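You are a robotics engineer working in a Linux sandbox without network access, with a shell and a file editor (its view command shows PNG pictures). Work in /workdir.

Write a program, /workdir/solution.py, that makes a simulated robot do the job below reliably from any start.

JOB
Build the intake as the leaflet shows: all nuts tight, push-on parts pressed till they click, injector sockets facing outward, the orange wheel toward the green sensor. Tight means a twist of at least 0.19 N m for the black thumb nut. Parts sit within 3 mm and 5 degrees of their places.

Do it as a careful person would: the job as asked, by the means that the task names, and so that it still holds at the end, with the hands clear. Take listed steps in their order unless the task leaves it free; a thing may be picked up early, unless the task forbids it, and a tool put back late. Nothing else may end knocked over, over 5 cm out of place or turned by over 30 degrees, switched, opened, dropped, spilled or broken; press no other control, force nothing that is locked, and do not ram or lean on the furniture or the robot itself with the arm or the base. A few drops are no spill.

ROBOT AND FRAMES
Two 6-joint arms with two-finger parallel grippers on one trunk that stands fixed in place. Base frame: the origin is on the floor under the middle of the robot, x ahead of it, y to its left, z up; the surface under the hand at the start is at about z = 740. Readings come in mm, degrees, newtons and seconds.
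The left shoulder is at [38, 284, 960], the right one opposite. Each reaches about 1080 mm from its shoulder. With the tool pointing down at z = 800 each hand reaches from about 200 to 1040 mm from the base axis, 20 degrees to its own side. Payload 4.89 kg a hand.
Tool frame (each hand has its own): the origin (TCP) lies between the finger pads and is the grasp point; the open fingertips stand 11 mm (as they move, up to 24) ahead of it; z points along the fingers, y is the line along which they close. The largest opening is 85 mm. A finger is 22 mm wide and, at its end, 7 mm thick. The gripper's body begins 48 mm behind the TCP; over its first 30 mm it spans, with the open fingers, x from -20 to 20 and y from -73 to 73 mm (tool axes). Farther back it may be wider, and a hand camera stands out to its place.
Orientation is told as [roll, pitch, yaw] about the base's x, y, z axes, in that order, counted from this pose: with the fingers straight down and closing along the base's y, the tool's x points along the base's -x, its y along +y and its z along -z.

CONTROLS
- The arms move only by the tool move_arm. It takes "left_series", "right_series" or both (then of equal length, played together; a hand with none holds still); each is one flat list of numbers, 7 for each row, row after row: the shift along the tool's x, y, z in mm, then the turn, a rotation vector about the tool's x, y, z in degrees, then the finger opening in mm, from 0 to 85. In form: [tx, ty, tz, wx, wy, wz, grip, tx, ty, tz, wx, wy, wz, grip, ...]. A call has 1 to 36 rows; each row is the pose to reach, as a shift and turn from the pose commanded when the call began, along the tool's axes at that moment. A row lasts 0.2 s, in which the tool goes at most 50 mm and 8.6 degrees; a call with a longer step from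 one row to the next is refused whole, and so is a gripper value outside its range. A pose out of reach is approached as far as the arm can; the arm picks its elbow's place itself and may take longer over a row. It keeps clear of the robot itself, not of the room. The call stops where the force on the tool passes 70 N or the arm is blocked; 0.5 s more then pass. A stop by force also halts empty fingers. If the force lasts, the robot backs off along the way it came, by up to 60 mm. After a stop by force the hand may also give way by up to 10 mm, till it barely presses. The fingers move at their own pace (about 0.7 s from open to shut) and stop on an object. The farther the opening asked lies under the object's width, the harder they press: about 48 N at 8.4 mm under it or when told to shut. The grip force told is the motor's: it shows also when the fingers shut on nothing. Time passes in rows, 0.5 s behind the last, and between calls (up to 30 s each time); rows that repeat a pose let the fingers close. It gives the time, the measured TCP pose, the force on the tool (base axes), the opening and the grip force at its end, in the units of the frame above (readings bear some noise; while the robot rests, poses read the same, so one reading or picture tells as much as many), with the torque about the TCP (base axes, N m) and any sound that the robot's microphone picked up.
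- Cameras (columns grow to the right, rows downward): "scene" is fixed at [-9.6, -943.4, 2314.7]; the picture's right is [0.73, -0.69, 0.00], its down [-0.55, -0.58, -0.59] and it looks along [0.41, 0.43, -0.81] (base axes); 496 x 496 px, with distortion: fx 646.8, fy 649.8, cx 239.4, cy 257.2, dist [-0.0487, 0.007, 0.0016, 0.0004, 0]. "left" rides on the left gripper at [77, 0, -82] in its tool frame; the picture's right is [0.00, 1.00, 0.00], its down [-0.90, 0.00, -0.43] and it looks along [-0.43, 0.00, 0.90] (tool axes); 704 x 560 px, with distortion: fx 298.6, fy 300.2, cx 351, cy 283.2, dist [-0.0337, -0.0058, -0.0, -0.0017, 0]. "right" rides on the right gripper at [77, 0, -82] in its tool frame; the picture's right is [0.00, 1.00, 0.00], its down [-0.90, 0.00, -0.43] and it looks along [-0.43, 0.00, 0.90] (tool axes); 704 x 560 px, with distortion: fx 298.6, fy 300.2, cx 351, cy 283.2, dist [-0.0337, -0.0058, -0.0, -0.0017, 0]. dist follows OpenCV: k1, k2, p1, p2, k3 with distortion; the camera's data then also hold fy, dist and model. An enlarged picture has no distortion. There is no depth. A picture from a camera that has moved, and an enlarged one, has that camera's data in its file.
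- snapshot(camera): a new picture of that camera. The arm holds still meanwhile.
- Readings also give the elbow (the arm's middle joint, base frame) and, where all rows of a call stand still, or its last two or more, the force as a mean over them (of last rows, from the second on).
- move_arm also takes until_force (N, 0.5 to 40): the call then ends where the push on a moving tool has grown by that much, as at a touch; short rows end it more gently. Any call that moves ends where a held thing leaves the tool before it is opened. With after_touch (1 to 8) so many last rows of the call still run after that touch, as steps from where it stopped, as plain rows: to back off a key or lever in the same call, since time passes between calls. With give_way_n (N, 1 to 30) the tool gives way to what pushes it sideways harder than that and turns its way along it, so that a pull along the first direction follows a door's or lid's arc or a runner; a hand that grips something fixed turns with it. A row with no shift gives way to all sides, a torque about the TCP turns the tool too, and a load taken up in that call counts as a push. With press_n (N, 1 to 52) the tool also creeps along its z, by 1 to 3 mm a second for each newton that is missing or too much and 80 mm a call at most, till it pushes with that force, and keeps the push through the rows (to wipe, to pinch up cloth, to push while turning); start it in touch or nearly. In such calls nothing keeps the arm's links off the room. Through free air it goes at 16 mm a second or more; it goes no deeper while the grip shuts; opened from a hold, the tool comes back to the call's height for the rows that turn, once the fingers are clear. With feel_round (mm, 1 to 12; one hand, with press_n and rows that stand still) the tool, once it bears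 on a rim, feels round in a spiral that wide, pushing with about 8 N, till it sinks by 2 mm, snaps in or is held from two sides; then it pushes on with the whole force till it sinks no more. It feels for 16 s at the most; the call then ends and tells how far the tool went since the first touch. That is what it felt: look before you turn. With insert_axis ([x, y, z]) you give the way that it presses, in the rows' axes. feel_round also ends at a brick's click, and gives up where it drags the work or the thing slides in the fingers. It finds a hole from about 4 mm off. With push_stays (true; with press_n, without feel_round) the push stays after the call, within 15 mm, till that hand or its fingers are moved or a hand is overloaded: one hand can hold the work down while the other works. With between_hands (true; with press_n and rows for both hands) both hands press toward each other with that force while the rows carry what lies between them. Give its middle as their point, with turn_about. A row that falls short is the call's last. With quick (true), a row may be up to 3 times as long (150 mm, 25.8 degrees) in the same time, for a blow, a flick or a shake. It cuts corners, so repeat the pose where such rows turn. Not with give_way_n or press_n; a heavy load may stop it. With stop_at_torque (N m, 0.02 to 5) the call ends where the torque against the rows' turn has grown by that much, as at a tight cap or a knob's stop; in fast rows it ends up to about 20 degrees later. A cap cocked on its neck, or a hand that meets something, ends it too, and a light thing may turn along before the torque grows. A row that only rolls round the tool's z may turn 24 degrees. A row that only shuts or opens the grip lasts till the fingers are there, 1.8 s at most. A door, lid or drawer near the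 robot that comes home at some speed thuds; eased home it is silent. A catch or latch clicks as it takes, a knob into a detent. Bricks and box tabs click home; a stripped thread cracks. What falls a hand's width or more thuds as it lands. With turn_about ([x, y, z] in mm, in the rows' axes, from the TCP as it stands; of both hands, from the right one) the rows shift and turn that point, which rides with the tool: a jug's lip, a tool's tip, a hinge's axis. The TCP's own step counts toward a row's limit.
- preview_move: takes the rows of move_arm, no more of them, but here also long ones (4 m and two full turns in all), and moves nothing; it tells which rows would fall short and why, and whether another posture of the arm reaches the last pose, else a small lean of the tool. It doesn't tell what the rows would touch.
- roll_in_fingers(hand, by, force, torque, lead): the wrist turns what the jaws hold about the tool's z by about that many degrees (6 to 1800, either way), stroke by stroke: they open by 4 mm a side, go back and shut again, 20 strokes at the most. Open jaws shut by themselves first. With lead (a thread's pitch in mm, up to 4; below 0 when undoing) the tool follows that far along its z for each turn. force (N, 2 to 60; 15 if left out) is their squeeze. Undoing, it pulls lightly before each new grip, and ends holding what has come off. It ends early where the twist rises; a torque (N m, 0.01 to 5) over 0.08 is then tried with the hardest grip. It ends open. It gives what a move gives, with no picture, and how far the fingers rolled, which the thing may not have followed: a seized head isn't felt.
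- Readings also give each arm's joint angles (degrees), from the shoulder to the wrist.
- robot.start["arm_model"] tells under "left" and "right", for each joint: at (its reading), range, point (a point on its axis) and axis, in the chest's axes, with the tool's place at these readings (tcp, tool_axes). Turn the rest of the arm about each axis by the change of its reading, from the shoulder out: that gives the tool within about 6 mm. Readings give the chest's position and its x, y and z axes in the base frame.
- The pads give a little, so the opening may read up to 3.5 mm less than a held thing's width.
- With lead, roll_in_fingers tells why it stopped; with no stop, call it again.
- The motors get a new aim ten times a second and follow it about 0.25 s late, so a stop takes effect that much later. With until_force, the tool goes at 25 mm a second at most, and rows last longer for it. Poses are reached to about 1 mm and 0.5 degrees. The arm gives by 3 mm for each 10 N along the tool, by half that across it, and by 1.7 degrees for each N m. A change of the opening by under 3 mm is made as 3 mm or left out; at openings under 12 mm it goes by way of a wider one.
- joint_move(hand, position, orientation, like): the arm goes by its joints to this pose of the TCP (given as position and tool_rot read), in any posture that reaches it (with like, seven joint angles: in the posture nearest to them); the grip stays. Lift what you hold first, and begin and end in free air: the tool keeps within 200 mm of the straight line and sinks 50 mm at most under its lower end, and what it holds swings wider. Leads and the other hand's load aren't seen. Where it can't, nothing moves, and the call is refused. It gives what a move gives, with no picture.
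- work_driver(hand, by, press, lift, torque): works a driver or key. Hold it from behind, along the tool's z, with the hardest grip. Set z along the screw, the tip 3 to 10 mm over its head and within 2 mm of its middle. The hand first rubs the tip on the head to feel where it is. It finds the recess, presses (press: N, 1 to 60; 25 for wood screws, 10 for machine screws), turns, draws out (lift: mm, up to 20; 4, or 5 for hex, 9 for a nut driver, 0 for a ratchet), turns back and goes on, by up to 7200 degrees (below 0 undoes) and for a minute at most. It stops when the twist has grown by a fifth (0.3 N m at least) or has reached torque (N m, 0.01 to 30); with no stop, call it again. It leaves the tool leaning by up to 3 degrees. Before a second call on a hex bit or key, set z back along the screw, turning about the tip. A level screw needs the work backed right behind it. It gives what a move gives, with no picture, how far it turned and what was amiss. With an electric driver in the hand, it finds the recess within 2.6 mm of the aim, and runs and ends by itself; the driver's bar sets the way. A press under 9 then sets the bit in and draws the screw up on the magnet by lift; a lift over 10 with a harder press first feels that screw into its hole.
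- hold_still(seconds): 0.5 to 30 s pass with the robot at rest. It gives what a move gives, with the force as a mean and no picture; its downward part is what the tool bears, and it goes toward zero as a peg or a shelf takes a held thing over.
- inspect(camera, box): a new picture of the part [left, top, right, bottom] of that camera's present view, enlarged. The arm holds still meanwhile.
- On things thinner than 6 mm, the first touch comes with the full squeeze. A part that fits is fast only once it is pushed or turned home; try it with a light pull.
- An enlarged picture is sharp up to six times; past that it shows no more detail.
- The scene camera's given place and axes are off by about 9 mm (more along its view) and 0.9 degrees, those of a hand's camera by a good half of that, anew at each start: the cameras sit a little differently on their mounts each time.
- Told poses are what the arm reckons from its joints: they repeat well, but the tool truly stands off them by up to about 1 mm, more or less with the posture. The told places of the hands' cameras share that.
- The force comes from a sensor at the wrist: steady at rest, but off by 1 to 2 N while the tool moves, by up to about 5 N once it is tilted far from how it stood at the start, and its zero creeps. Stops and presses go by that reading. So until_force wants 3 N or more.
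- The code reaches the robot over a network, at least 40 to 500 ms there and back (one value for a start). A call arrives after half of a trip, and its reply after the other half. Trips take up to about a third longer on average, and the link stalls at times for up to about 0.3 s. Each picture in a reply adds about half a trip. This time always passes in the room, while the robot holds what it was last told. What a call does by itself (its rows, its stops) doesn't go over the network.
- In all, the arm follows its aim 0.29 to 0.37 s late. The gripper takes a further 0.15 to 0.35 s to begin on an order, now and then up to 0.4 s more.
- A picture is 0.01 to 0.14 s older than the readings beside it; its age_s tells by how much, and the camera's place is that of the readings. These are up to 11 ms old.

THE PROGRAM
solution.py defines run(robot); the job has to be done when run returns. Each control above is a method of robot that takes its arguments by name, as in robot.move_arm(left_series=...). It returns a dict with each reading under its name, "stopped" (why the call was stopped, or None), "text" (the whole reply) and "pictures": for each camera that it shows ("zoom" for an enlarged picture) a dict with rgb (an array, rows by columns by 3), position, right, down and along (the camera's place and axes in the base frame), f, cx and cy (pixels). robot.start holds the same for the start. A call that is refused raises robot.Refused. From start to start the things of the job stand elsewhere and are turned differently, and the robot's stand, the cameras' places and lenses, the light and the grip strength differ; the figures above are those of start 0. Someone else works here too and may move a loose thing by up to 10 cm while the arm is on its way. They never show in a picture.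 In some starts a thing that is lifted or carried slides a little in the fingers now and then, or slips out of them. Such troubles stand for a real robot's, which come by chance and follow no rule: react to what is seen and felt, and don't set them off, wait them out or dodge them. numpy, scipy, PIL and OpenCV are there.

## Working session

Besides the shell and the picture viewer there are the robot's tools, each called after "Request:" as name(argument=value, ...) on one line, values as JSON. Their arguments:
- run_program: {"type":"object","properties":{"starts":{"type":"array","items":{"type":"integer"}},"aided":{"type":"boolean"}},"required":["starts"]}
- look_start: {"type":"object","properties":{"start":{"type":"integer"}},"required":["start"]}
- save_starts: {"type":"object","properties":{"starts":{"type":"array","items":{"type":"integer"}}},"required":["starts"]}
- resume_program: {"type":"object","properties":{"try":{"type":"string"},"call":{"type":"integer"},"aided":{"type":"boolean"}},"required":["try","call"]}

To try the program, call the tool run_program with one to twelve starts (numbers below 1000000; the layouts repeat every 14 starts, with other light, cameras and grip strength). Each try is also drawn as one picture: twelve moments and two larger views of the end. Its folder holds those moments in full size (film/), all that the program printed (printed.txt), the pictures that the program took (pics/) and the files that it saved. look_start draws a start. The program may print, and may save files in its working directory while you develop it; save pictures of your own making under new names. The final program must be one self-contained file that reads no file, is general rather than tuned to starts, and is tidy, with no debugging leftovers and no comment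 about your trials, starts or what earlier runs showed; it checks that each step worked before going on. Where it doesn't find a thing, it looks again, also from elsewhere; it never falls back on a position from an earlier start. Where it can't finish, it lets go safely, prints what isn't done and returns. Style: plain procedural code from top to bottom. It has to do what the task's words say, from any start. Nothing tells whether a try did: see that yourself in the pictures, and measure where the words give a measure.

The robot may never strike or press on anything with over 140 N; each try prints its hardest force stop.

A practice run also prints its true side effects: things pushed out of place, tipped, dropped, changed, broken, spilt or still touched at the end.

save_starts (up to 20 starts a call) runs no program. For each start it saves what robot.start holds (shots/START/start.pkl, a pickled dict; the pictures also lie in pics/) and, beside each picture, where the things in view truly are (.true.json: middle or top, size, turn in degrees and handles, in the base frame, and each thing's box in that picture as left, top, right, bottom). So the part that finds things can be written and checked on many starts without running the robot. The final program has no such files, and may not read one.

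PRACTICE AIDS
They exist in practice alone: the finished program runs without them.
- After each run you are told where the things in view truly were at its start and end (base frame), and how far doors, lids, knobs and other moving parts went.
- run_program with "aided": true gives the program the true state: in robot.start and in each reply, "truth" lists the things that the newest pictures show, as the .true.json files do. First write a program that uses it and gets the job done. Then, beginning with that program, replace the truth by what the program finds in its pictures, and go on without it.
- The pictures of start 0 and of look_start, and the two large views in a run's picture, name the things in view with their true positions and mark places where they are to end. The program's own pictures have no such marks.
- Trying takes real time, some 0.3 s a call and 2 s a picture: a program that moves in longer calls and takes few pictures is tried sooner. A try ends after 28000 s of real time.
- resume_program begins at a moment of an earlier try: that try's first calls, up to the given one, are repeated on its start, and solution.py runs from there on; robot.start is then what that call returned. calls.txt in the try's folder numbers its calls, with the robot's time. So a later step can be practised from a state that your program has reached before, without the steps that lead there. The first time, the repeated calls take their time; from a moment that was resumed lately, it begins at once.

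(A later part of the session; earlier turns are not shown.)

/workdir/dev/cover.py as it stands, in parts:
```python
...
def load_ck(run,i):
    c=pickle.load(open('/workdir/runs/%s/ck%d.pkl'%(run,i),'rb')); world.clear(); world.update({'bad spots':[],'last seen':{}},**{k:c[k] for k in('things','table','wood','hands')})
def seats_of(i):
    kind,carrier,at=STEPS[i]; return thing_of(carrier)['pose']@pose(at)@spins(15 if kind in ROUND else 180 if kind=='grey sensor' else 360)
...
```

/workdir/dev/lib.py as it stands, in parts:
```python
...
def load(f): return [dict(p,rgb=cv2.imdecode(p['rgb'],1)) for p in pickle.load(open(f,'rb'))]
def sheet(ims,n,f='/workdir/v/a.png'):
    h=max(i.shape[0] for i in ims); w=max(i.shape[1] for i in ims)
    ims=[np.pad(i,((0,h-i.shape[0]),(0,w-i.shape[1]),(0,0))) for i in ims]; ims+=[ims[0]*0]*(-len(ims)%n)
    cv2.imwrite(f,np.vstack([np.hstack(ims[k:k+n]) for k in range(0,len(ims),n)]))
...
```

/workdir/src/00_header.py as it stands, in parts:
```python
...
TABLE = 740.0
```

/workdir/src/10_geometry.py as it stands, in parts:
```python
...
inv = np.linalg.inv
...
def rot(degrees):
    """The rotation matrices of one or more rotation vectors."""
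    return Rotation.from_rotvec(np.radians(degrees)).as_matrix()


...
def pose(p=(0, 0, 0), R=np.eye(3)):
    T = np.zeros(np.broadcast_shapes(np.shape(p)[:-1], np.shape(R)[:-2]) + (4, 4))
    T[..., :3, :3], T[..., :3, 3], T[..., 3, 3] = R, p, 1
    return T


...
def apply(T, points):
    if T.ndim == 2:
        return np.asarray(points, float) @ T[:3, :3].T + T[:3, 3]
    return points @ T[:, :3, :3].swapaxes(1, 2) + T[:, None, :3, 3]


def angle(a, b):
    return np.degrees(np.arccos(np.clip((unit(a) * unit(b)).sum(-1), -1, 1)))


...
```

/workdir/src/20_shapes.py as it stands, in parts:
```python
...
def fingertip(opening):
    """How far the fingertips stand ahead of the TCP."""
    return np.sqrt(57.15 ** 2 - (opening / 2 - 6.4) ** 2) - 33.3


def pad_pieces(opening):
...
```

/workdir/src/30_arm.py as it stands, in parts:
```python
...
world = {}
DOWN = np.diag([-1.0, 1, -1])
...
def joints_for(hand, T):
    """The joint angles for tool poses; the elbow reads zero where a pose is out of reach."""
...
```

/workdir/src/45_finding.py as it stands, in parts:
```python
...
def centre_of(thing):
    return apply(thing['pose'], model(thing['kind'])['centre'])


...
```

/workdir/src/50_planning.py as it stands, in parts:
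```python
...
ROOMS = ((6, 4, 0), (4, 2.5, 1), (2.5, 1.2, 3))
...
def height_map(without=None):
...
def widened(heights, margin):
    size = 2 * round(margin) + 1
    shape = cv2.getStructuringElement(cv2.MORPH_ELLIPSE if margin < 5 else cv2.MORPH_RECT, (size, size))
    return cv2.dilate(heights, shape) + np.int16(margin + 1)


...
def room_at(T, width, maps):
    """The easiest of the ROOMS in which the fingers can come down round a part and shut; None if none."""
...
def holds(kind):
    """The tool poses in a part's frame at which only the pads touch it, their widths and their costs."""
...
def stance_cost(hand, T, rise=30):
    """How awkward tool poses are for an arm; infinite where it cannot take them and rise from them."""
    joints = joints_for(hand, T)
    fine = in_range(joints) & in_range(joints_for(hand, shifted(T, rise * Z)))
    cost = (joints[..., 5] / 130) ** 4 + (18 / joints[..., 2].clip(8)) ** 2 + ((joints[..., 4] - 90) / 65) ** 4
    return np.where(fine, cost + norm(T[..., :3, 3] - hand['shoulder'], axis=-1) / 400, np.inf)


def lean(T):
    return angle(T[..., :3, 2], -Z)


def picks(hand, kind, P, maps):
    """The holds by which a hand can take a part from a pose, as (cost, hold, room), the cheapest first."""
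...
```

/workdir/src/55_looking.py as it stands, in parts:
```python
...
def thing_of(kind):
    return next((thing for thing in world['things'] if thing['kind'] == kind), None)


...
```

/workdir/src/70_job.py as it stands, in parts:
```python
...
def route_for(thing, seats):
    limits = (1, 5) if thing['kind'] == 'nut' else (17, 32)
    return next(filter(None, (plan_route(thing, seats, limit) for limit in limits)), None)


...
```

```bash
cd /workdir && cat build.sh dev/hooks.py dev/sv.py dev/cover.py dev/t_survey.py dev/x1.py dev/rep.py dev/step.sh dev/ed.py
```

```text
#!/bin/bash
# usage: build.sh final | build.sh [stop_after_step] [run_folder step]
cd /workdir
python - "$@" <<'P'
import sys,glob,pickle,os
s='\n\n'.join(open(f).read() for f in sorted(glob.glob('src/*.py'))); a=sys.argv[1:]
if a[:1]!=['final']:
    res=(a[1],int(a[2])) if len(a)>2 else None
    s+='\n_STOP=%s; _RESUME=%r\n'%(a[0] if a else 99,res)+open('dev/hooks.py').read()+(open(os.environ['X']).read() if os.environ.get('X') else '')
    if res: print('resume at call',pickle.load(open('runs/%s/ck%d.pkl'%res,'rb'))['n'])
open('solution.py','w').write(s); compile(s,'s','exec'); print(s.count('\n'),'lines')
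P

# ================= DEV HOOKS
import time as _time, pickle as _pk, os as _os, traceback as _tb, resource as _rs
np.set_printoptions(precision=1, suppress=True, linewidth=200)
_LIMIT = 2900
_D = dict(n=0, clock=0, depth=0, step=0, stack=[], nv=0)
_LOG = open('log.txt', 'w'); _VF = open('views.pkl', 'wb')
def _log(*a): print('%4d %6.1f' % (_D['n'], _D['clock']), ' ' * _D['depth'], *a, file=_LOG, flush=True)
class _Rob:
    def __init__(s, r): s.r = r; s.start = r.start; s.Refused = r.Refused
    def __getattr__(s, name):
        def f(**k):
            try: r = getattr(s.r, name)(**k)
            except Exception as e: _log('REFUSED', name, e); raise
            _D['n'] += 1; _D['clock'] = r.get('clock', _D['clock'])
            ex = {a: b for a, b in r.items() if not a.startswith(('left', 'right', 'chest', 'stopped in', 'taken', 'stops so far')) and 'times; it' not in a and a not in ('text', 'clock', 'truth', 'pictures') and b is not None}
            if 'press' in _D['stack']: ex.pop('heard', 0)
            if ex and not (len(ex) == 1 and 'until_force' in k and 'changed by as much' in str(ex.get('stopped'))): _log('REPLY', name, ex)
            _D['reply'] = r
            if 'left the tool' in str(r.get('stopped')):
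                n = 'left' if 'left hand' in r['stopped'] else 'right'; b = thing_of('base')['pose'][:3, 3]
                _log('SLIP', n, 'at', np.array(r[n + '_position']), 'rel base', np.array(r[n + '_position']) - b, 'pick', _D.get('pick'), 'w', r[n + '_gripper_width'], r[n + '_grip_force'], r.get('heard'), _D['stack'][-2:])
            if _D['clock'] > _LIMIT: raise SystemError('time')
            if 'press' in _D['stack'] or 'start_thread' in _D['stack'] or name == 'roll_in_fingers':
                h = _D['hand']; n = h['name']; T = pose(r[n + '_position'], Rotation.from_euler('xyz', r[n + '_tool_rot'], degrees=True).as_matrix() @ DOWN) @ h['hold']
                d = (T - _D['seat'])[:3, 3] if 'press' not in _D['stack'] else np.array(r[n + '_position']) - _D['home'][:3, 3]; F = r[n + '_contact_force']
                if 'press' in _D['stack']: _D.setdefault('tr', []).append(('%.1f/%.0f' % (d[2], F[2])) + ('!' + r['heard'] if r.get('heard') else '')); _D['lat'] = max(_D.get('lat', (0,)), (norm(F[:2]), str(d[:2]), str(np.array(F[:2]))))
                else: _log('  .', d, 'F', np.array(F), 'M', r[n + '_moment'], 'w', r[n + '_gripper_width'])
            return r
        return f
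_grip = set_grip
def set_grip(hand, o):
    _grip(hand, o)
    if 'grasp' in _D['stack']: _log('grip', o, '->', hand['opening'], 'force', _D['reply'][hand['name'] + '_grip_force'])
def _brief(x):
    if isinstance(x, dict): return x.get('name') or (x.get('kind') and '%s%s' % (x['kind'], centre_of(x).round())) or ('hold' in x and 'leg[%s w%.0f %s last=%s%s cost%.1f]' % (x['hand']['name'], x['width'], x['pick_room'], x.get('last'), ' H' * ('second' in x), x['cost'])) or 'dict'
    if isinstance(x, np.ndarray): return str(x[:3, 3]) + 'l%.0f' % lean(x) if x.shape == (4, 4) else str(x) if x.size < 4 else 'arr'
    if isinstance(x, (list, tuple)): return '(' + ','.join(map(_brief, x)) + ')' if len(x) < 4 else 'n%d' % len(x)
    return '%.2f' % x if isinstance(x, float) else str(x)[:30]
def _wrap(name):
    g = globals()[name]
    def f(*a, **k):
        _log(name, *map(_brief, a)); _D['depth'] += 1; _D['stack'].append(name)
        if name == 'line_up': _D['hand'] = a[0]
        if name == 'press': _D['home'] = a[1]
        if name == 'grasp': _D['pick'] = (a[1]['kind'], a[2][:3, 3].round().tolist(), _D['clock'])
        try:
            r = g(*a, **k)
            if name == 'line_up': _D['seat'] = r
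            if name == 'press': _log('PRESS', ' '.join(_D.pop('tr', [])), 'lat', *_D.pop('lat', (0,))[1:])
            if r is not None and name not in ('look_at_held', 'overview', 'views_of', 'go_and_see', 'line_up', 'insert'): _log('->', _brief(r))
            return r
        except Trouble as e:
            if not getattr(e, 'seen', 0): e.seen = 1; _log('TROUBLE', e)
            raise
        finally: _D['depth'] -= 1; _D['stack'].pop()
    globals()[name] = f
for _n in 'calibrate survey look_for check_doubtful forget find_again examine grasp put_down hand_over line_up press press_on_top start_thread tighten insert check_seated lay_aside route_for look_at_held'.split():
    if _n in globals(): _wrap(_n)
for _n in globals().get('_MORE', '').split(): _wrap(_n)
def _things(): return [{k: v for k, v in t.items() if k not in ('patches', 'drawn')} for t in world['things']]
_take = take_view
def take_view(hand, *a, **k):
    v = _take(hand, *a, **k); v['id'] = _D['n']; o = other(hand)
    _pk.dump(dict(id=v['id'], rgb=cv2.imencode('.jpg', v['rgb'], [1, 93, cv2.IMWRITE_JPEG_SAMPLING_FACTOR, cv2.IMWRITE_JPEG_SAMPLING_FACTOR_444])[1], f=v['f'], centre=v['centre'], camera=v['camera'], tool=v['tool'], opening=hand['opening'], other=(o['opening'], o['tool']),
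                  things=_things(), stack=list(_D['stack']), hold=hand.get('hold'), held=hand['held'] and hand['held']['kind'], table=world.get('table'), wood=world['wood'], truth=_D['reply'].get('truth'), step=_D['step']), _VF); _VF.flush()
    return v
_fit = fit_edges
def fit_edges(m, expected, views, give, *a, **k):
    T, q = _fit(m, expected, views, give, *a, **k); top = _D['stack'][-1] if _D['stack'] else ''
    if top not in ('survey', 'find_again', 'look_for') and '_search' not in _D['stack'] and views:
        kind = next((n for n in PIECES if model(n)['edges'] is m['edges']), 'pads'); R = views[0]['tool'][:3, :3] if top in ('look_at_held', 'hand_over') else np.eye(3)
        _log('fit', kind, 'v', [v.get('id') for v in views], 'q%.2f' % q, (apply(T, m['centre']) - apply(expected, m['centre'])) @ R, rotvec(T @ inv(expected)) @ R)
        _pk.dump(dict(fit=kind, ids=[v.get('id') for v in views], T=T, expected=expected, q=q, top=top, give=give), _VF)
    return T, q
_search = ranked
def ranked(kind, *a, **k):
    _D['stack'].append('_search')
    try: r = _search(kind, *a, **k)
    finally: _D['stack'].pop()
    _log('search', kind, [v.get('id') for v in a[1]][-3:], len(r), ' '.join('%.2f@%.0f,%.0f/%.0f' % (x[0], *apply(x[1], model(kind)['centre'])[:2], angle(x[1][:3, 2], Z)) for x in r[:5])); return r
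_do = do_step
def do_step(*a):
    i = _D['step'] = STEPS.index(a); _log('=== STEP', i, a[0], 'cpu %.0f' % _time.process_time())
    if not _os.path.exists('ck%d.pkl' % i):
        _pk.dump(dict(n=_D['n'], things=_things(), table=world['table'], wood=world['wood'], hands=[{k: v for k, v in h.items() if k not in ('lens',)} | dict(lens={k: (v if k != 'rgb' else np.zeros(v.shape[:2] + (0,))) for k, v in h['lens'].items()}) for h in world['hands']]), open('ck%d.pkl' % i, 'wb'))
    if i > _STOP: raise SystemError('stop')
    return _do(*a)
_keep = keep_trying
def keep_trying(action, *a):
    ok = _keep(action, *a)
    if not ok: _log('FAILED', a); print('FAILED', a)
    return ok or action is do_step
_run = run
def run(robot):
    global set_up, get_ready
    rob = _Rob(robot); steps = list(STEPS)
    if _RESUME:
        c = _pk.load(open('/workdir/runs/%s/ck%d.pkl' % _RESUME, 'rb')); _D['n'] = c['n']
        def set_up(r): world.update({'robot': r, 'last seen': {}, 'bad spots': [], 'clicks': 0}, **{k: c[k] for k in ('things', 'table', 'wood', 'hands')}); STEPS[:] = steps[_RESUME[1]:]
        def get_ready(): STEPS[:] = steps
    try: _run(rob)
    except SystemError: pass
    except Exception: _log(_tb.format_exc()); print(_tb.format_exc()[-700:])
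    _log('END cpu %.0f rss %d' % (_time.process_time(), _rs.getrusage(0).ru_maxrss / 1024))
# usage: sv.py run id... : show views with the fits / known things drawn
exec(open('/workdir/dev/lib.py').read())
def stream(run):
    f=open(glob.glob('/workdir/runs/%s*/views.pkl'%run)[0],'rb'); V={}; F=[]
    while True:
        try: r=pickle.load(f)
        except Exception: break
        if 'fit' in r: F.append(r)
        else: V[r['id']]=r
    return V,F
def getview(V,i):
    v=dict(V[i]); v['rgb']=cv2.imdecode(v['rgb'],1); world['wood']=v['wood']; world['table']=v['table']; world['things']=v['things']
    v['grippers']=[(gripper_pieces(round(min(85,v['opening']))),v['tool']),(gripper_pieces(round(min(85,v['other'][0])))+WRIST_PIECES,v['other'][1])]
    return v
if __name__=='__main__':
    V,F=stream(sys.argv[1]); ims=[]
    for a in sys.argv[2:]:
        i=int(a.rstrip('rk')); v=getview(V,i); im=bright(v['rgb'],.7)
        if a[-1]=='k': im=overlay(v,[t for t in v['things'] if not t.get('hand')])
        elif a[-1]!='r':
            for f in F:
                if i in f['ids'] and f['fit']!='pads': last=f; draw(im,v,model(f['fit']),f['T'],r=9)
        cv2.putText(im,a,(5,20),0,.7,(255,0,255),2); s=min(1,560/im.shape[1]) if len(sys.argv)>4 else 1
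        ims.append(cv2.resize(im,None,fx=s,fy=s,interpolation=cv2.INTER_AREA))
    sheet(ims,min(3,len(ims)) if len(ims)!=4 else 2)
# planner coverage: cover.py n_per_case [kind ...]
exec(open('/workdir/dev/lib.py').read())
STEP={'injector':3,'rail':4,'nut':12,'silver trumpet':7,'blue trumpet':8,'cover':11,'grey sensor':14,'green sensor':15,'restrictor':16,'throttle':17,'filter':18}
def load_ck(run,i):
    c=pickle.load(open('/workdir/runs/%s/ck%d.pkl'%(run,i),'rb')); world.clear(); world.update({'bad spots':[],'last seen':{}},**{k:c[k] for k in('things','table','wood','hands')})
def seats_of(i):
    kind,carrier,at=STEPS[i]; return thing_of(carrier)['pose']@pose(at)@spins(15 if kind in ROUND else 180 if kind=='grey sensor' else 360)
def follow(thing,seats):
    out=''
    for _ in range(5):
        leg=route_for(thing,seats)
        if not leg: return out+'X'
        out+=leg['hand']['name'][0]+'H'*('second' in leg)
        if leg['last']: return out
        thing['pose']=leg['goal']
    return out+'?'
if __name__=='__main__':
  rng=np.random.default_rng(1); runs=['017_start%d'%s for s in (22,26,28,15,24,21,27)]; STEP['injector']=2
  for kind in sys.argv[2:] or STEP:
    for r,rest in zip(RESTS.get(kind,[UPRIGHT]),model(kind)['rests']):
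        res=[]; t0=time.process_time()
        for k in range(int(sys.argv[1])):
            i=STEP[kind]+(k%2)*(kind=='nut'); load_ck(runs[k%len(runs)],i)
            thing=[t for t in world['things'] if t['kind']==kind and t['loose']][0]; c=centre_of(thing)*[1,1,0]+TABLE*Z
            while 1:
                T=pose(c+np.r_[rng.uniform(-100,100,2),0],rot(rng.uniform(0,360)*Z))@rest
                if overlap(kind,T,others(thing))<0 and on_table(T[:3,3],30) and clear_of(height_map(thing),apply(T,model(kind)['skin'])+Z,0).all(): break
            thing['pose']=T; s=follow(thing,seats_of(i)); res.append(s+(str(T[:2,3].round()) if 'X' in s else ''))
        print(kind,r,' '.join(res),'%.1fs'%((time.process_time()-t0)/len(res)),flush=True)
# t_survey.py run... : replays the survey on recorded views; prints weakest merits
exec(open('/workdir/dev/sv.py').read().split("if __name__")[0])
_s=search
def run_one(run,show=False):
    global overview,views_of,check_doubtful,look_for,search
    V,F=stream(run); ids=[i for i in sorted(V) if V[i]['stack']==['survey']]; vs=[getview(V,i) for i in ids]
    world.update({'things':[],'last seen':{}}); overview=lambda: vs[:8]; views_of=lambda *a: vs[8:]; check_doubtful=look_for=lambda *a: None
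    merits={}
    def search(kind,*a):
        r=_s(kind,*a); merits.update({id(T):(mm[0],colour_scores(kind,T[None],a[0],[unexplained(v,a[1]) for v in a[0]])[0]) for mm in r for T in [mm[1]]}); keep.append(r); return r
    keep=[]; t0=time.process_time(); survey()
    low=sorted((merits[id(t['pose'])],t['kind']) for t in world['things'] if id(t['pose']) in merits)[:5]
    l=thing_of('leaflet')
    print(run[4:],'missing',[k for k in KIT if missing(k)],' '.join('%s %.2f/%.2f'%(k,*q) for q,k in low),'| leaflet',(l['pose']-thing_of('base')['pose'])[:2,3].round() if l else None,'%.0f'%heading(l['pose'][:3,0]),'%.0fs'%(time.process_time()-t0),flush=True)
    return vs
if __name__=='__main__':
    for r in sys.argv[1:]: run_one(r)
# experiment: no nuts; top presses on rail/trumpet/cover; a twisted injector; weak held press
_keepsteps=[0,1,2,3,4,7,11,14,15,16,17,18]
STEPS[:]=[STEPS[i] for i in _keepsteps]
_ins=insert
def insert(hand,support,place,gap):
    kind=hand['held']['kind']; thing=hand['held']
    if kind in('injector','throttle') and _D['step'] in (1,10):
        return _ins(hand,support,place@turn(9*Z),gap)@turn(-9*Z)
    seat=_ins(hand,support,place,gap)
    if kind in('rail','silver trumpet','cover'):
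        PUSH_ON[kind]={'rail':(27,0),'silver trumpet':(36,40),'cover':(58,30)}[kind]; press_on_top(hand,thing,seat); del PUSH_ON[kind]
    return seat
_pr=press
def press(hand,home,force):
    return _pr(hand,home,8 if force==42 and _D['step'] in (2,7,8,9,11) and world['robot'].start['left_position'][0]!=0 and _WEAK else force)
_su=set_up
def set_up(r):
    global _WEAK
    _su(r); _WEAK=True
# rep.py run_prefix [level] : short report of runs
import sys,glob,re
for f in sorted(sum([glob.glob('/workdir/runs/%s*/log.txt'%p) for p in sys.argv[1].split(',')],[])):
    print('#####',f.split('/')[-2]); pat=sys.argv[2] if len(sys.argv)>2 else 'TROUBLE|FAILED|REFUSED|END|Error|thud|crack|forget'
    step=''
    for l in open(f):
        m=re.search(r'=== STEP (\d+ \w+)',l)
        if m: step=m.group(1)
        if re.search(pat,l): print('[%s]'%step,re.sub(r'\s+',' ',l.strip())[:260])
#!/bin/bash
# step.sh run step [maxlines]
awk -v s="=== STEP $2 " 'index($0,"=== STEP")>0{p=index($0,s)>0} p' /workdir/runs/$1*/log.txt | grep -v "find_again\|-> [0-9.]*$\|look_at_held" | sed 's/  */ /g; s/ arr$//' | cut -c1-${4:-170} | head -${3:-60}
def sub(f,a,b):
    f='/workdir/'+f; s=open(f).read(); assert s.count(a)==1,(f,a,s.count(a)); open(f,'w').write(s.replace(a,b))
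def func(f,name,new):
    import re
    f='/workdir/'+f; s=open(f).read(); m=re.search(r'^def %s\(.*?(?=^\S|\Z)'%name,s,re.S|re.M); assert m,name
    tail=m.group(0)[len(m.group(0).rstrip('\n')):]
    open(f,'w').write(s[:m.start()]+(new.strip('\n')+tail if new else '')+s[m.end():])
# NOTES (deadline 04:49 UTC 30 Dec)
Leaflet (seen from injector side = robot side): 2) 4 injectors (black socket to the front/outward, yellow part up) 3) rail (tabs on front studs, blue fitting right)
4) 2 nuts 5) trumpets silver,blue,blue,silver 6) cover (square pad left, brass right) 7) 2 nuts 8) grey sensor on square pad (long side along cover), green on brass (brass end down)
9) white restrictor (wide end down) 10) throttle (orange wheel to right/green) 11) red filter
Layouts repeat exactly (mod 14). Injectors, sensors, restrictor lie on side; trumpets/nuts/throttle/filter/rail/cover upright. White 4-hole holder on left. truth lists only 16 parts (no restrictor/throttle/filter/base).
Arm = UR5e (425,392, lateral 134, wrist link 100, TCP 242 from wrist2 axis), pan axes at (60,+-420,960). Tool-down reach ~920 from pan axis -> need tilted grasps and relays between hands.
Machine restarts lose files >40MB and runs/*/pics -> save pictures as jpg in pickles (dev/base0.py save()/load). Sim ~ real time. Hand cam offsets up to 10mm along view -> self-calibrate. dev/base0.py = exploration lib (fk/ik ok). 
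```

```bash
cd /workdir && cat dev/lib.py; ls runs | tr '\n' ' '; ls runs/017_start25; du -sh runs; df -h /workdir | tail -1; python dev/rep.py 017 'TROUBLE|FAILED|END|SLIP' | cut -c1-170 | awk '!s[substr($0,1,22) substr($0,36,60)]++' | head -120
```

```text
import glob,pickle,time,sys
for f in sorted(glob.glob('/workdir/src/*.py')): exec(compile(open(f).read(),f,'exec'))
np.set_printoptions(precision=2,suppress=True,linewidth=170)
REF={**pickle.load(open('/workdir/data/ref_a.pkl','rb')),**pickle.load(open('/workdir/data/ref_b.pkl','rb'))}
def load(f): return [dict(p,rgb=cv2.imdecode(p['rgb'],1)) for p in pickle.load(open(f,'rb'))]
def sheet(ims,n,f='/workdir/v/a.png'):
    h=max(i.shape[0] for i in ims); w=max(i.shape[1] for i in ims)
    ims=[np.pad(i,((0,h-i.shape[0]),(0,w-i.shape[1]),(0,0))) for i in ims]; ims+=[ims[0]*0]*(-len(ims)%n)
    cv2.imwrite(f,np.vstack([np.hstack(ims[k:k+n]) for k in range(0,len(ims),n)]))
def bright(rgb,g=.7): return np.ascontiguousarray((255*(rgb[...,::-1]/255.)**g).astype('u1'))
def draw(im,view,m,T,col=(0,255,0),known=(),r=12):
    e=visible_edges(m,T,view,known)
    for u,v in project(view,apply(T,e[:,0])): cv2.circle(im,(int(u*16),int(v*16)),r,col,-1,cv2.LINE_AA,4)
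import json
world={}
MOUNTS=pickle.load(open('/workdir/data/mounts.pkl','rb'))
NAMES={'red fuel rail':'rail','carbon plenum cover':'cover','short silver trumpet':'silver trumpet','long blue trumpet':'blue trumpet','fuel injector':'injector','black thumb nut':'nut','grey pressure sensor':'grey sensor','green temperature sensor':'green sensor'}
def truth(n):
    out=[]
    for c in ('scene','left','right'):
        for t in json.load(open(f'/workdir/shots/{n}/pics/000_{c}.true.json'))['things']:
            if not any(norm(np.subtract(t['centre'],o['centre']))<2 for o in out): out.append(t)
    return out
def survey_views(n,tags=('survey',),low=False):
    V=[]
    for p in load(f'/workdir/data/s{n}.pkl'):
        if p['tag'] in tags and (low or p['position'][2]>1050):
            h=p['hand']; v=make_view(p,dict(mount=MOUNTS[n,h])); v['grippers']=[(gripper_pieces(85),v['tool'])]; V.append(v)
    return V
PAL=np.array([(120,190,230),(60,100,130),(0,0,0),(90,80,80),(170,160,160),(255,255,255),(0,0,255),(30,0,110),(255,60,0),(0,160,0),(0,255,255),(0,130,255),(0,150,150),(120,200,120),(90,80,80),(255,0,255)],'u1')
def overlay(v,known,scale=1):
    im=bright(v['rgb'],.8)
    if scale!=1: im=cv2.resize(im,None,fx=scale,fy=scale,interpolation=cv2.INTER_CUBIC); v=dict(v,f=v['f']*scale,centre=(v['centre']+.5)*scale-.5,rgb=im)
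    for t in known: draw(im,v,model(t['kind']),t['pose'],known=[k for k in known if k is not t],r=10)
    return im
def crop(v,P,rad,px=280):
    c=project(v,np.array(P,float)); r=rad*v['f']/((P-v['camera'][:3,3])@v['camera'][:3,2]); s=px/2/r
    M=np.array([[s,0,px/2-s*c[0]],[0,s,px/2-s*c[1]]]); w=dict(v,rgb=cv2.warpAffine(v['rgb'],M,(px,px),flags=cv2.INTER_CUBIC),f=v['f']*s,centre=M@np.r_[v['centre'],1]); w.pop('tone',0)
    w['shades']=cv2.warpAffine(shades(v),M,(px,px),flags=cv2.INTER_NEAREST); return w
002_start0 003_start0 005_start0 006_start0 007_start0 008_start1 008_start2 008_start3 008_start4 008_start5 008_start6 008_start7 009_start0 009_start10 009_start11 009_start12 009_start13 009_start8 009_start9 010_start0 011_start0 012_start0 013_start0 014_start0 015_start14 015_start17 015_start18 015_start19 015_start20 016_start23 016_start32 017_start15 017_start16 017_start21 017_start22 017_start24 017_start25 017_start26 017_start27 017_start28 017_start37 calls.txt
ck0.pkl
ck1.pkl
ck10.pkl
ck11.pkl
ck12.pkl
ck13.pkl
ck14.pkl
ck15.pkl
ck16.pkl
ck17.pkl
ck18.pkl
ck2.pkl
ck3.pkl
ck4.pkl
ck5.pkl
ck6.pkl
ck7.pkl
ck8.pkl
ck9.pkl
film
film.png
log.txt
pics
printed.txt
solution.py
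views.pkl
2.9G	runs
/dev/vda        252G  4.5G   77G   6% /
##### 017_start15
[2 injector] 121 320.7 TROUBLE the fingers missed the injector
[13 nut] 454 1651.2 TROUBLE the nut does not sit right
[13 nut] 458 1656.8 TROUBLE the nut is not where it seemed to be
[13 nut] 571 1949.4 TROUBLE the nut is gone
[13 nut] 735 2369.6 TROUBLE the nut is gone
[13 nut] 791 2514.6 FAILED ('nut', 'base', (-16, -168, 66))
[18 filter] 969 2903.9 END cpu 185 rss 245
##### 017_start16
[] 35 104.8 TROUBLE the grey sensor is not where it seemed to be
[3 injector] 202 433.5 FAILED ('injector', 'base', (-78, -96, 16))
[12 nut] 414 1183.3 TROUBLE the right arm did not get through: None
[12 nut] 420 1219.0 TROUBLE the nut is gone
[12 nut] 431 1264.8 TROUBLE the fingers missed the nut
[12 nut] 521 1457.9 TROUBLE the nut does not go in
[12 nut] 601 1608.7 TROUBLE the nut does not go in
[12 nut] 681 1760.5 TROUBLE the nut does not go in
[12 nut] 761 1910.6 TROUBLE the nut does not go in
[12 nut] 841 2057.8 TROUBLE the nut does not go in
[12 nut] 841 2057.8 FAILED ('nut', 'base', (-16, 168, 66))
[15 green] 954 2434.5 SLIP left at [706. -67.2 823.9] rel base [-202.2 103. 83.6] pick ('green sensor', [671.0, -224.0, 765.0], 2424.6) w 0.0 41.9 thud ['put_down']
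[15 green] 954 2434.5 TROUBLE the green sensor slipped out
[15 green] 969 2471.0 SLIP right at [756.8 -1.2 849.3] rel base [-151.4 169. 109. ] pick ('green sensor', [757.0, -1.0, 766.0], 2463.1) w 0.0 42.4 None ['put_down']
[15 green] 969 2471.0 TROUBLE the green sensor slipped out
[15 green] 983 2509.7 SLIP left at [690.6 135.5 796.9] rel base [-217.6 305.7 56.6] pick ('green sensor', [724.0, -20.0, 765.0], 2498.7) w 0.0 47.4 None ['put_down']
[15 green] 983 2509.7 TROUBLE the green sensor slipped out
[18 filter] 1123 2780.6 END cpu 368 rss 256
##### 017_start21
[0 injector] 64 175.0 TROUBLE the fingers missed the injector
[10 silver] 395 1138.5 SLIP right at [ 750.6 -265.2 866.3] rel base [ -55.4 -194.8 126.1] pick ('silver trumpet', [711.0, -309.0, 785.0], 1130.0) w 26.5 1.7 None ['insert
[10 silver] 395 1138.5 TROUBLE the silver trumpet slipped out
[15 green] 574 1790.1 SLIP right at [ 563.6 -222.4 810.3] rel base [-242.4 -152. 70.1] pick ('green sensor', [539.0, -299.0, 767.0], 1781.2) w 0.0 51.3 None ['put_down']
[15 green] 574 1790.1 TROUBLE the green sensor slipped out
[17 throttle] 684 1993.6 TROUBLE the throttle does not sit right
[17 throttle] 688 1998.6 TROUBLE the throttle is not where it seemed to be
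[17 throttle] 699 2034.4 TROUBLE the throttle is not where it seemed to be
[17 throttle] 800 2320.8 TROUBLE the throttle is gone
[17 throttle] 850 2466.9 TROUBLE the throttle is not where it seemed to be
[17 throttle] 957 2761.5 FAILED ('throttle', 'cover', (0, 0, 100.3))
[18 filter] 983 2815.8 END cpu 317 rss 322
##### 017_start22
[14 grey] 465 1443.5 SLIP right at [ 511.5 -250. 792. ] rel base [-248. -129.6 51.7] pick ('grey sensor', [511.0, -250.0, 767.0], 1437.9) w 0.0 35.6 None []
[15 green] 502 1500.5 SLIP right at [ 598.4 -510.8 838.9] rel base [-161.1 -390.4 98.6] pick ('green sensor', [598.0, -511.0, 765.0], 1493.1) w 0.0 46.7 None ['put_down']
[15 green] 502 1500.5 TROUBLE the green sensor slipped out
[18 filter] 666 1768.0 END cpu 138 rss 237
##### 017_start24
[4 rail] 200 436.1 SLIP left at [708.1 233.2 800.3] rel base [-150. 253.6 60.2] pick ('rail', [708.0, 233.0, 775.0], 430.4) w 0.0 39.2 None []
[12 nut] 384 1054.8 SLIP left at [823.8 333. 820. ] rel base [-34.3 353.4 79.9] pick ('nut', [786.0, 427.0, 768.0], 1047.2) w 0.0 42.5 None ['insert', 'line_up']
[12 nut] 384 1054.8 TROUBLE the nut slipped out
[12 nut] 394 1073.3 SLIP left at [887.9 293.9 821.3] rel base [ 29.8 314.3 81.2] pick ('nut', [899.0, 374.0, 768.0], 1065.5) w 0.0 42.3 None ['insert', 'line_up']
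[12 nut] 394 1073.3 TROUBLE the nut slipped out
[13 nut] 504 1445.2 FAILED ('nut', 'base', (-16, -168, 66))
[16 restrictor] 616 1667.2 SLIP right at [ 740.3 -246.1 795.8] rel base [-117.8 -225.7 55.7] pick ('restrictor', [740.0, -246.0, 771.0], 1661.3) w 35.2 0.0 None []
[18 filter] 716 1844.1 END cpu 183 rss 240
##### 017_start25
[1 injector] 137 358.9 SLIP left at [632.3 340. 820.9] rel base [-23. 309.8 80.8] pick ('injector', [571.0, 450.0, 768.0], 350.0) w 0.0 40.7 None ['hand_over']
[1 injector] 137 358.9 TROUBLE the injector slipped out
[4 rail] 278 669.8 TROUBLE the fingers missed the rail
[4 rail] 284 677.5 TROUBLE the rail is not where it seemed to be
[4 rail] 294 704.8 TROUBLE the fingers missed the rail
[4 rail] 302 720.8 TROUBLE the fingers missed the rail
[4 rail] 310 737.3 TROUBLE the fingers missed the rail
[4 rail] 318 753.4 TROUBLE the fingers missed the rail
[4 rail] 326 769.8 TROUBLE the fingers missed the rail
[4 rail] 334 785.6 TROUBLE the fingers missed the rail
[4 rail] 334 785.6 FAILED ('rail', 'base', (-78, 0, 60))
[17 throttle] 725 2204.5 TROUBLE the fingers missed the throttle
[18 filter] 783 2316.7 END cpu 205 rss 256
##### 017_start26
[18 filter] 596 1902.5 END cpu 128 rss 236
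##### 017_start27
[3 injector] 216 482.6 FAILED ('injector', 'base', (-78, -96, 16))
[18 filter] 686 1902.2 END cpu 143 rss 215
##### 017_start28
[18 filter] 639 1927.3 END cpu 149 rss 249
##### 017_start37
[1 injector] 83 206.9 TROUBLE the fingers missed the injector
[17 throttle] 630 1805.4 SLIP right at [ 656.6 -211.1 792.8] rel base [-201.3 -241.2 52.8] pick ('throttle', [656.0, -211.0, 769.0], 1799.6) w 38.7 12.5 None []
[18 filter] 691 1904.5 END cpu 122 rss 219
```

View /workdir/start0/pics/000_scene.png

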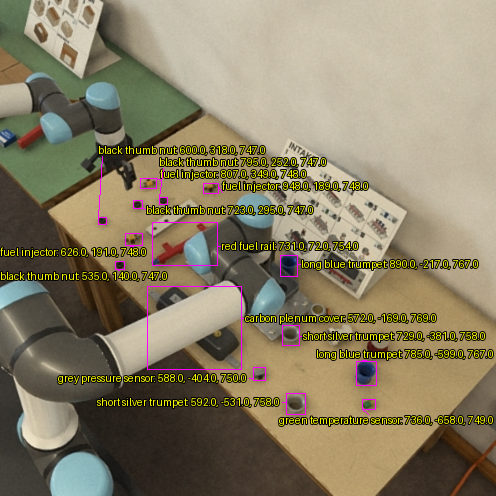

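```bash
cd /workdir && cat > dev/t_far.py <<'E'
exec(open('/workdir/dev/cover.py').read().split("if __name__")[0])
ims=[]
for run in ('017_start16','017_start27'):
    load_ck(run,3); thing=[t for t in world['things'] if t['kind']=='injector' and t['loose']][0]
    print(run,centre_of(thing),'axis',thing['pose'][:3,2],'x',thing['pose'][:3,0],'leaflet',thing_of('leaflet')['pose'][:3,3],'base',thing_of('base')['pose'][:3,3])
    H=height_map(); im=cv2.applyColorMap(((H-735).clip(0,255)).astype('u1'),cv2.COLORMAP_TURBO)[450:950,650:1250][::-1,::-1]; ims.append(np.ascontiguousarray(im))
    maps=[widened(height_map(thing),r[1]) for r in ROOMS]; grips,widths,costs=holds('injector'); T=thing['pose']@grips
    for h in world['hands']:
        ok=(stance_cost(h,T)<np.inf); print(h['name'],'reach',ok.sum(),'lean ok',(ok&(lean(T)<63)).sum(),'level',(ok&(lean(T)<63)&(abs(T[:,2,1])<.4)).sum(),'picks',len(picks(h,'injector',thing['pose'],maps)))
        for c,i,r in picks(h,'injector',thing['pose'],maps)[:4]: print('  ',round(c,1),widths[i],lean(T[i]).round(),T[i][:3,1],grips[i][:3,3],r)
sheet(ims,2)
E
python dev/t_far.py
```

```text
017_start16 [1008.22  -23.03  749.26] axis [ 0.95 -0.31 -0.06] x [-0.29 -0.94  0.17] leaflet [1066.87 -165.28  740.45] base [ 908.25 -170.23  740.26]
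left reach 122 lean ok 114 level 38 picks 0
right reach 358 lean ok 236 level 62 picks 0
017_start27 [953.36  -0.98 748.92] axis [-0.03 -1.   -0.07] x [-0.99  0.02  0.14] leaflet [1033.1   -71.58  741.12] base [856.71 -71.37 740.15]
left reach 690 lean ok 426 level 110 picks 2
   9.5 52.0 22.0 [0.03 1.   0.07] [  8.69 -15.05  26.  ] (2.5, 1.2, 3)
   12.0 52.0 22.0 [-0.03 -1.   -0.07] [  8.69 -15.05  26.  ] (2.5, 1.2, 3)
right reach 678 lean ok 406 level 120 picks 2
   9.3 52.0 22.0 [0.03 1.   0.07] [  8.69 -15.05  26.  ] (2.5, 1.2, 3)
   11.5 52.0 22.0 [-0.03 -1.   -0.07] [  8.69 -15.05  26.  ] (2.5, 1.2, 3)
```

View /workdir/v/a.png

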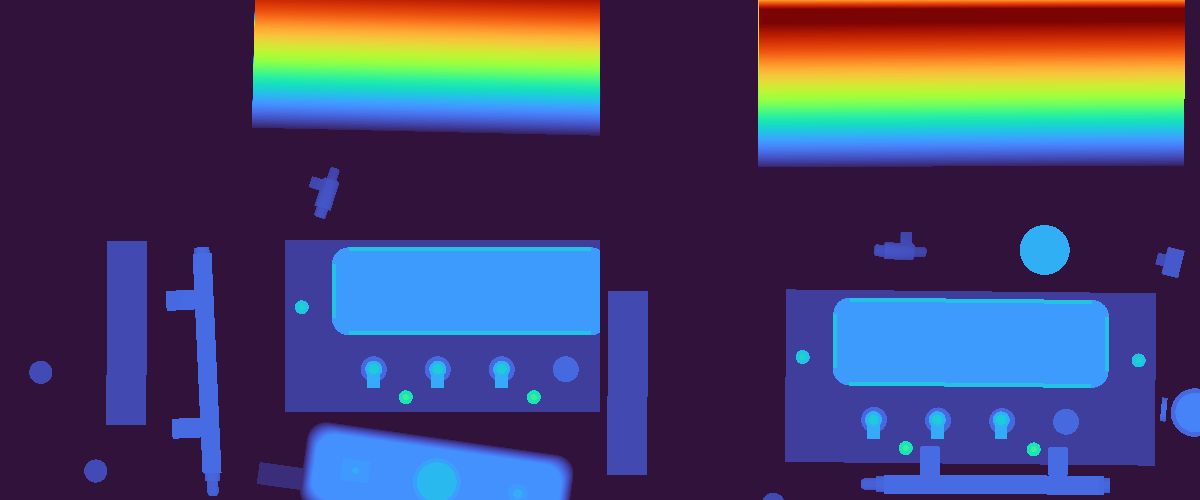

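```bash
cd /workdir && python - <<'E'
import pickle
s=pickle.load(open('shots/0/start.pkl','rb'))
for h in('left',): print([ (j['range']) for j in s['arm_model'][h]['joints']] if 'joints' in s['arm_model'][h] else s['arm_model'][h])
E
cat > dev/t_far2.py <<'E'
exec(open('/workdir/dev/cover.py').read().split("if __name__")[0])
rng=np.random.default_rng(0)
for run in ('017_start16','017_start27'):
    load_ck(run,3); thing=[t for t in world['things'] if t['kind']=='injector' and t['loose']][0]; P=thing['pose']
    t0=time.process_time(); print(run,route_for(thing,seats_of(3)) is not None,time.process_time()-t0)
    maps=[widened(height_map(thing),r[1]) for r in ROOMS]; N=60000
    R=rot(rng.uniform(0,360,N)[:,None]*Z)@rot(rng.uniform(-65,65,N)[:,None]*Y)@rot(rng.uniform(-25,25,N)[:,None]*X)@DOWN
    at=apply(P,rng.uniform(5,47,N)[:,None]*Z); w=17
    T=pose(at,R)@pose(-(fingertip(w)-5)*Z); low=apply(T,np.vstack([r for p in pad_pieces(w+8) for r in p['rings']]))[...,2].min(1)
    T=T@pose(((low-TABLE-1.6)/-T[:,2,2])[:,None]*Z)
    off=abs(angle(T[:,:3,1],P[:3,2])-90)
    for h in world['hands']:
        ok=np.flatnonzero((stance_cost(h,T)<np.inf)&(off<50)); good=[(i,room_at(T[i],w,maps)) for i in ok[:4000]]; good=[g for g in good if g[1]]
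        print(h['name'],len(ok),len(good))
        for i,r in sorted(good,key=lambda g:off[g[0]]+20*abs(T[g[0],2,1]))[:8]: print('  off %.0f lean %.0f lvl %.2f'%(off[i],lean(T[i]),T[i,2,1]),'xz %.2f'%T[i,2,0],'at',apply(inv(P),at[i]).round()[2],r,joints_for(h,T[i]).round())
E
python dev/t_far2.py
```

```text
{'at': [9.05, 14.99, 0.0, 90.68, 105.69, 90.01, 9.05], 'range': [[-170.0, 170.0], [-95.0, 112.0], [0.0, 0.0], [2.0, 164.0], [-66.0, 273.0], [-170.0, 170.0], [-175.0, 175.0]], 'point': [[60.0, 420.0, 0.0], [38.3, 283.7, 0.0], [38.3, 283.7, 0.0], [167.5, 395.8, 410.5], [540.2, 336.5, 304.6], [520.2, 211.0, 304.6], [619.0, 195.3, 204.6]], 'axis': [[0.0, 0.0, -1.0], [0.1572, 0.9876, 0.0], [0.0, 0.0, 0.0], [0.1572, 0.9876, 0.0], [-0.1572, -0.9876, 0.0], [0.9876, -0.1572, 0.0003], [-0.0003, -0.0001, 1.0]], 'slides': [False, False, False, False, False, False, False], 'tcp': [619.1, 195.3, 62.6], 'tool_axes': [[-1.0, -0.0001, -0.0003], [-0.0001, 1.0, 0.0001], [0.0003, 0.0001, -1.0]]}
017_start16 False 0.9984427739999999
left 5123 372
  off 1 lean 41 lvl 0.34 xz 0.57 at 17.0 (4, 2.5, 1) [  14.   79.   33.  151.   73. -169.]
  off 3 lean 47 lvl 0.28 xz 0.68 at 45.0 (2.5, 1.2, 3) [  15.   85.   26.  156.   80. -168.]
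  off 3 lean 36 lvl -0.29 xz -0.51 at 20.0 (4, 2.5, 1) [ 13.  83.  22. 137.  72.   4.]
  off 3 lean 35 lvl -0.29 xz -0.49 at 26.0 (4, 2.5, 1) [ 14.  87.  13. 130.  72.   3.]
  off 2 lean 36 lvl -0.33 xz -0.48 at 14.0 (4, 2.5, 1) [ 14.  81.  27. 140.  73.  10.]
  off 4 lean 42 lvl 0.26 xz 0.61 at 35.0 (2.5, 1.2, 3) [  15.   83.   26.  150.   80. -169.]
  off 3 lean 35 lvl -0.30 xz -0.49 at 22.0 (4, 2.5, 1) [ 13.  85.  17. 132.  72.   3.]
  off 3 lean 44 lvl -0.32 xz -0.62 at 22.0 (4, 2.5, 1) [ 13.  80.  33. 155.  72.   7.]
right 4766 167
  off 8 lean 27 lvl -0.19 xz 0.41 at 34.0 (4, 2.5, 1) [  15.   87.    9.  123.   92. -152.]
  off 8 lean 29 lvl -0.17 xz 0.46 at 38.0 (4, 2.5, 1) [  16.   87.   11.  127.   94. -153.]
  off 5 lean 26 lvl 0.31 xz -0.31 at 35.0 (2.5, 1.2, 3) [ 13.  87.   9. 121.  83.  31.]
  off 8 lean 28 lvl -0.19 xz 0.43 at 37.0 (4, 2.5, 1) [  15.   87.   11.  126.   92. -153.]
  off 7 lean 29 lvl -0.28 xz 0.39 at 45.0 (4, 2.5, 1) [  14.   88.    9.  125.   87. -151.]
  off 11 lean 33 lvl -0.18 xz 0.52 at 42.0 (2.5, 1.2, 3) [  15.   83.   21.  137.   94. -155.]
  off 10 lean 33 lvl -0.24 xz 0.49 at 45.0 (4, 2.5, 1) [  15.   83.   21.  136.   90. -153.]
  off 8 lean 29 lvl -0.35 xz 0.34 at 38.0 (4, 2.5, 1) [  12.   84.   17.  128.   81. -151.]
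017_start27 True 0.5081546049999996
left 8165 52
  off 0 lean 63 lvl 0.06 xz 0.89 at 19.0 (4, 2.5, 1) [  3.  91.   9. 100.  27.  93.]
  off 1 lean 64 lvl -0.02 xz 0.90 at 15.0 (2.5, 1.2, 3) [  2.  90.  13. 102.  26.  88.]
  off 1 lean 50 lvl 0.04 xz 0.76 at 8.0 (2.5, 1.2, 3) [  4.  88.  11. 101.  40.  96.]
  off 1 lean 59 lvl 0.04 xz 0.85 at 14.0 (2.5, 1.2, 3) [  3.  88.  16. 106.  31.  95.]
  off 2 lean 60 lvl -0.06 xz 0.86 at 9.0 (2.5, 1.2, 3) [  3.  87.  18. 106.  30.  87.]
  off 2 lean 59 lvl -0.06 xz 0.86 at 7.0 (2.5, 1.2, 3) [  3.  87.  16. 104.  31.  86.]
  off 2 lean 60 lvl -0.13 xz 0.85 at 6.0 (2.5, 1.2, 3) [  2.  85.  23. 112.  30.  86.]
  off 2 lean 62 lvl 0.15 xz 0.87 at 13.0 (4, 2.5, 1) [ 2. 91.  9. 97. 28. 97.]
right 8436 14
  off 38 lean 26 lvl 0.26 xz -0.36 at 43.0 (2.5, 1.2, 3) [ 10.  82.  15. 105.  65. -35.]
  off 40 lean 30 lvl -0.31 xz 0.39 at 17.0 (4, 2.5, 1) [ 10.  82.  16. 110.  62. 151.]
  off 40 lean 35 lvl -0.36 xz 0.45 at 44.0 (2.5, 1.2, 3) [  7.  76.  32. 120.  57. 151.]
  off 42 lean 29 lvl -0.29 xz 0.39 at 9.0 (4, 2.5, 1) [ 11.  82.  17. 111.  64. 153.]
  off 43 lean 34 lvl -0.35 xz 0.43 at 29.0 (2.5, 1.2, 3) [  9.  77.  29. 120.  59. 155.]
  off 45 lean 30 lvl -0.35 xz 0.37 at 34.0 (4, 2.5, 1) [  9.  79.  23. 113.  62. 155.]
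  off 48 lean 23 lvl -0.23 xz 0.32 at 26.0 (2.5, 1.2, 3) [ 12.  81.  18. 110.  70. 157.]
  off 46 lean 35 lvl -0.35 xz 0.45 at 13.0 (2.5, 1.2, 3) [ 10.  76.  32. 126.  59. 160.]
```

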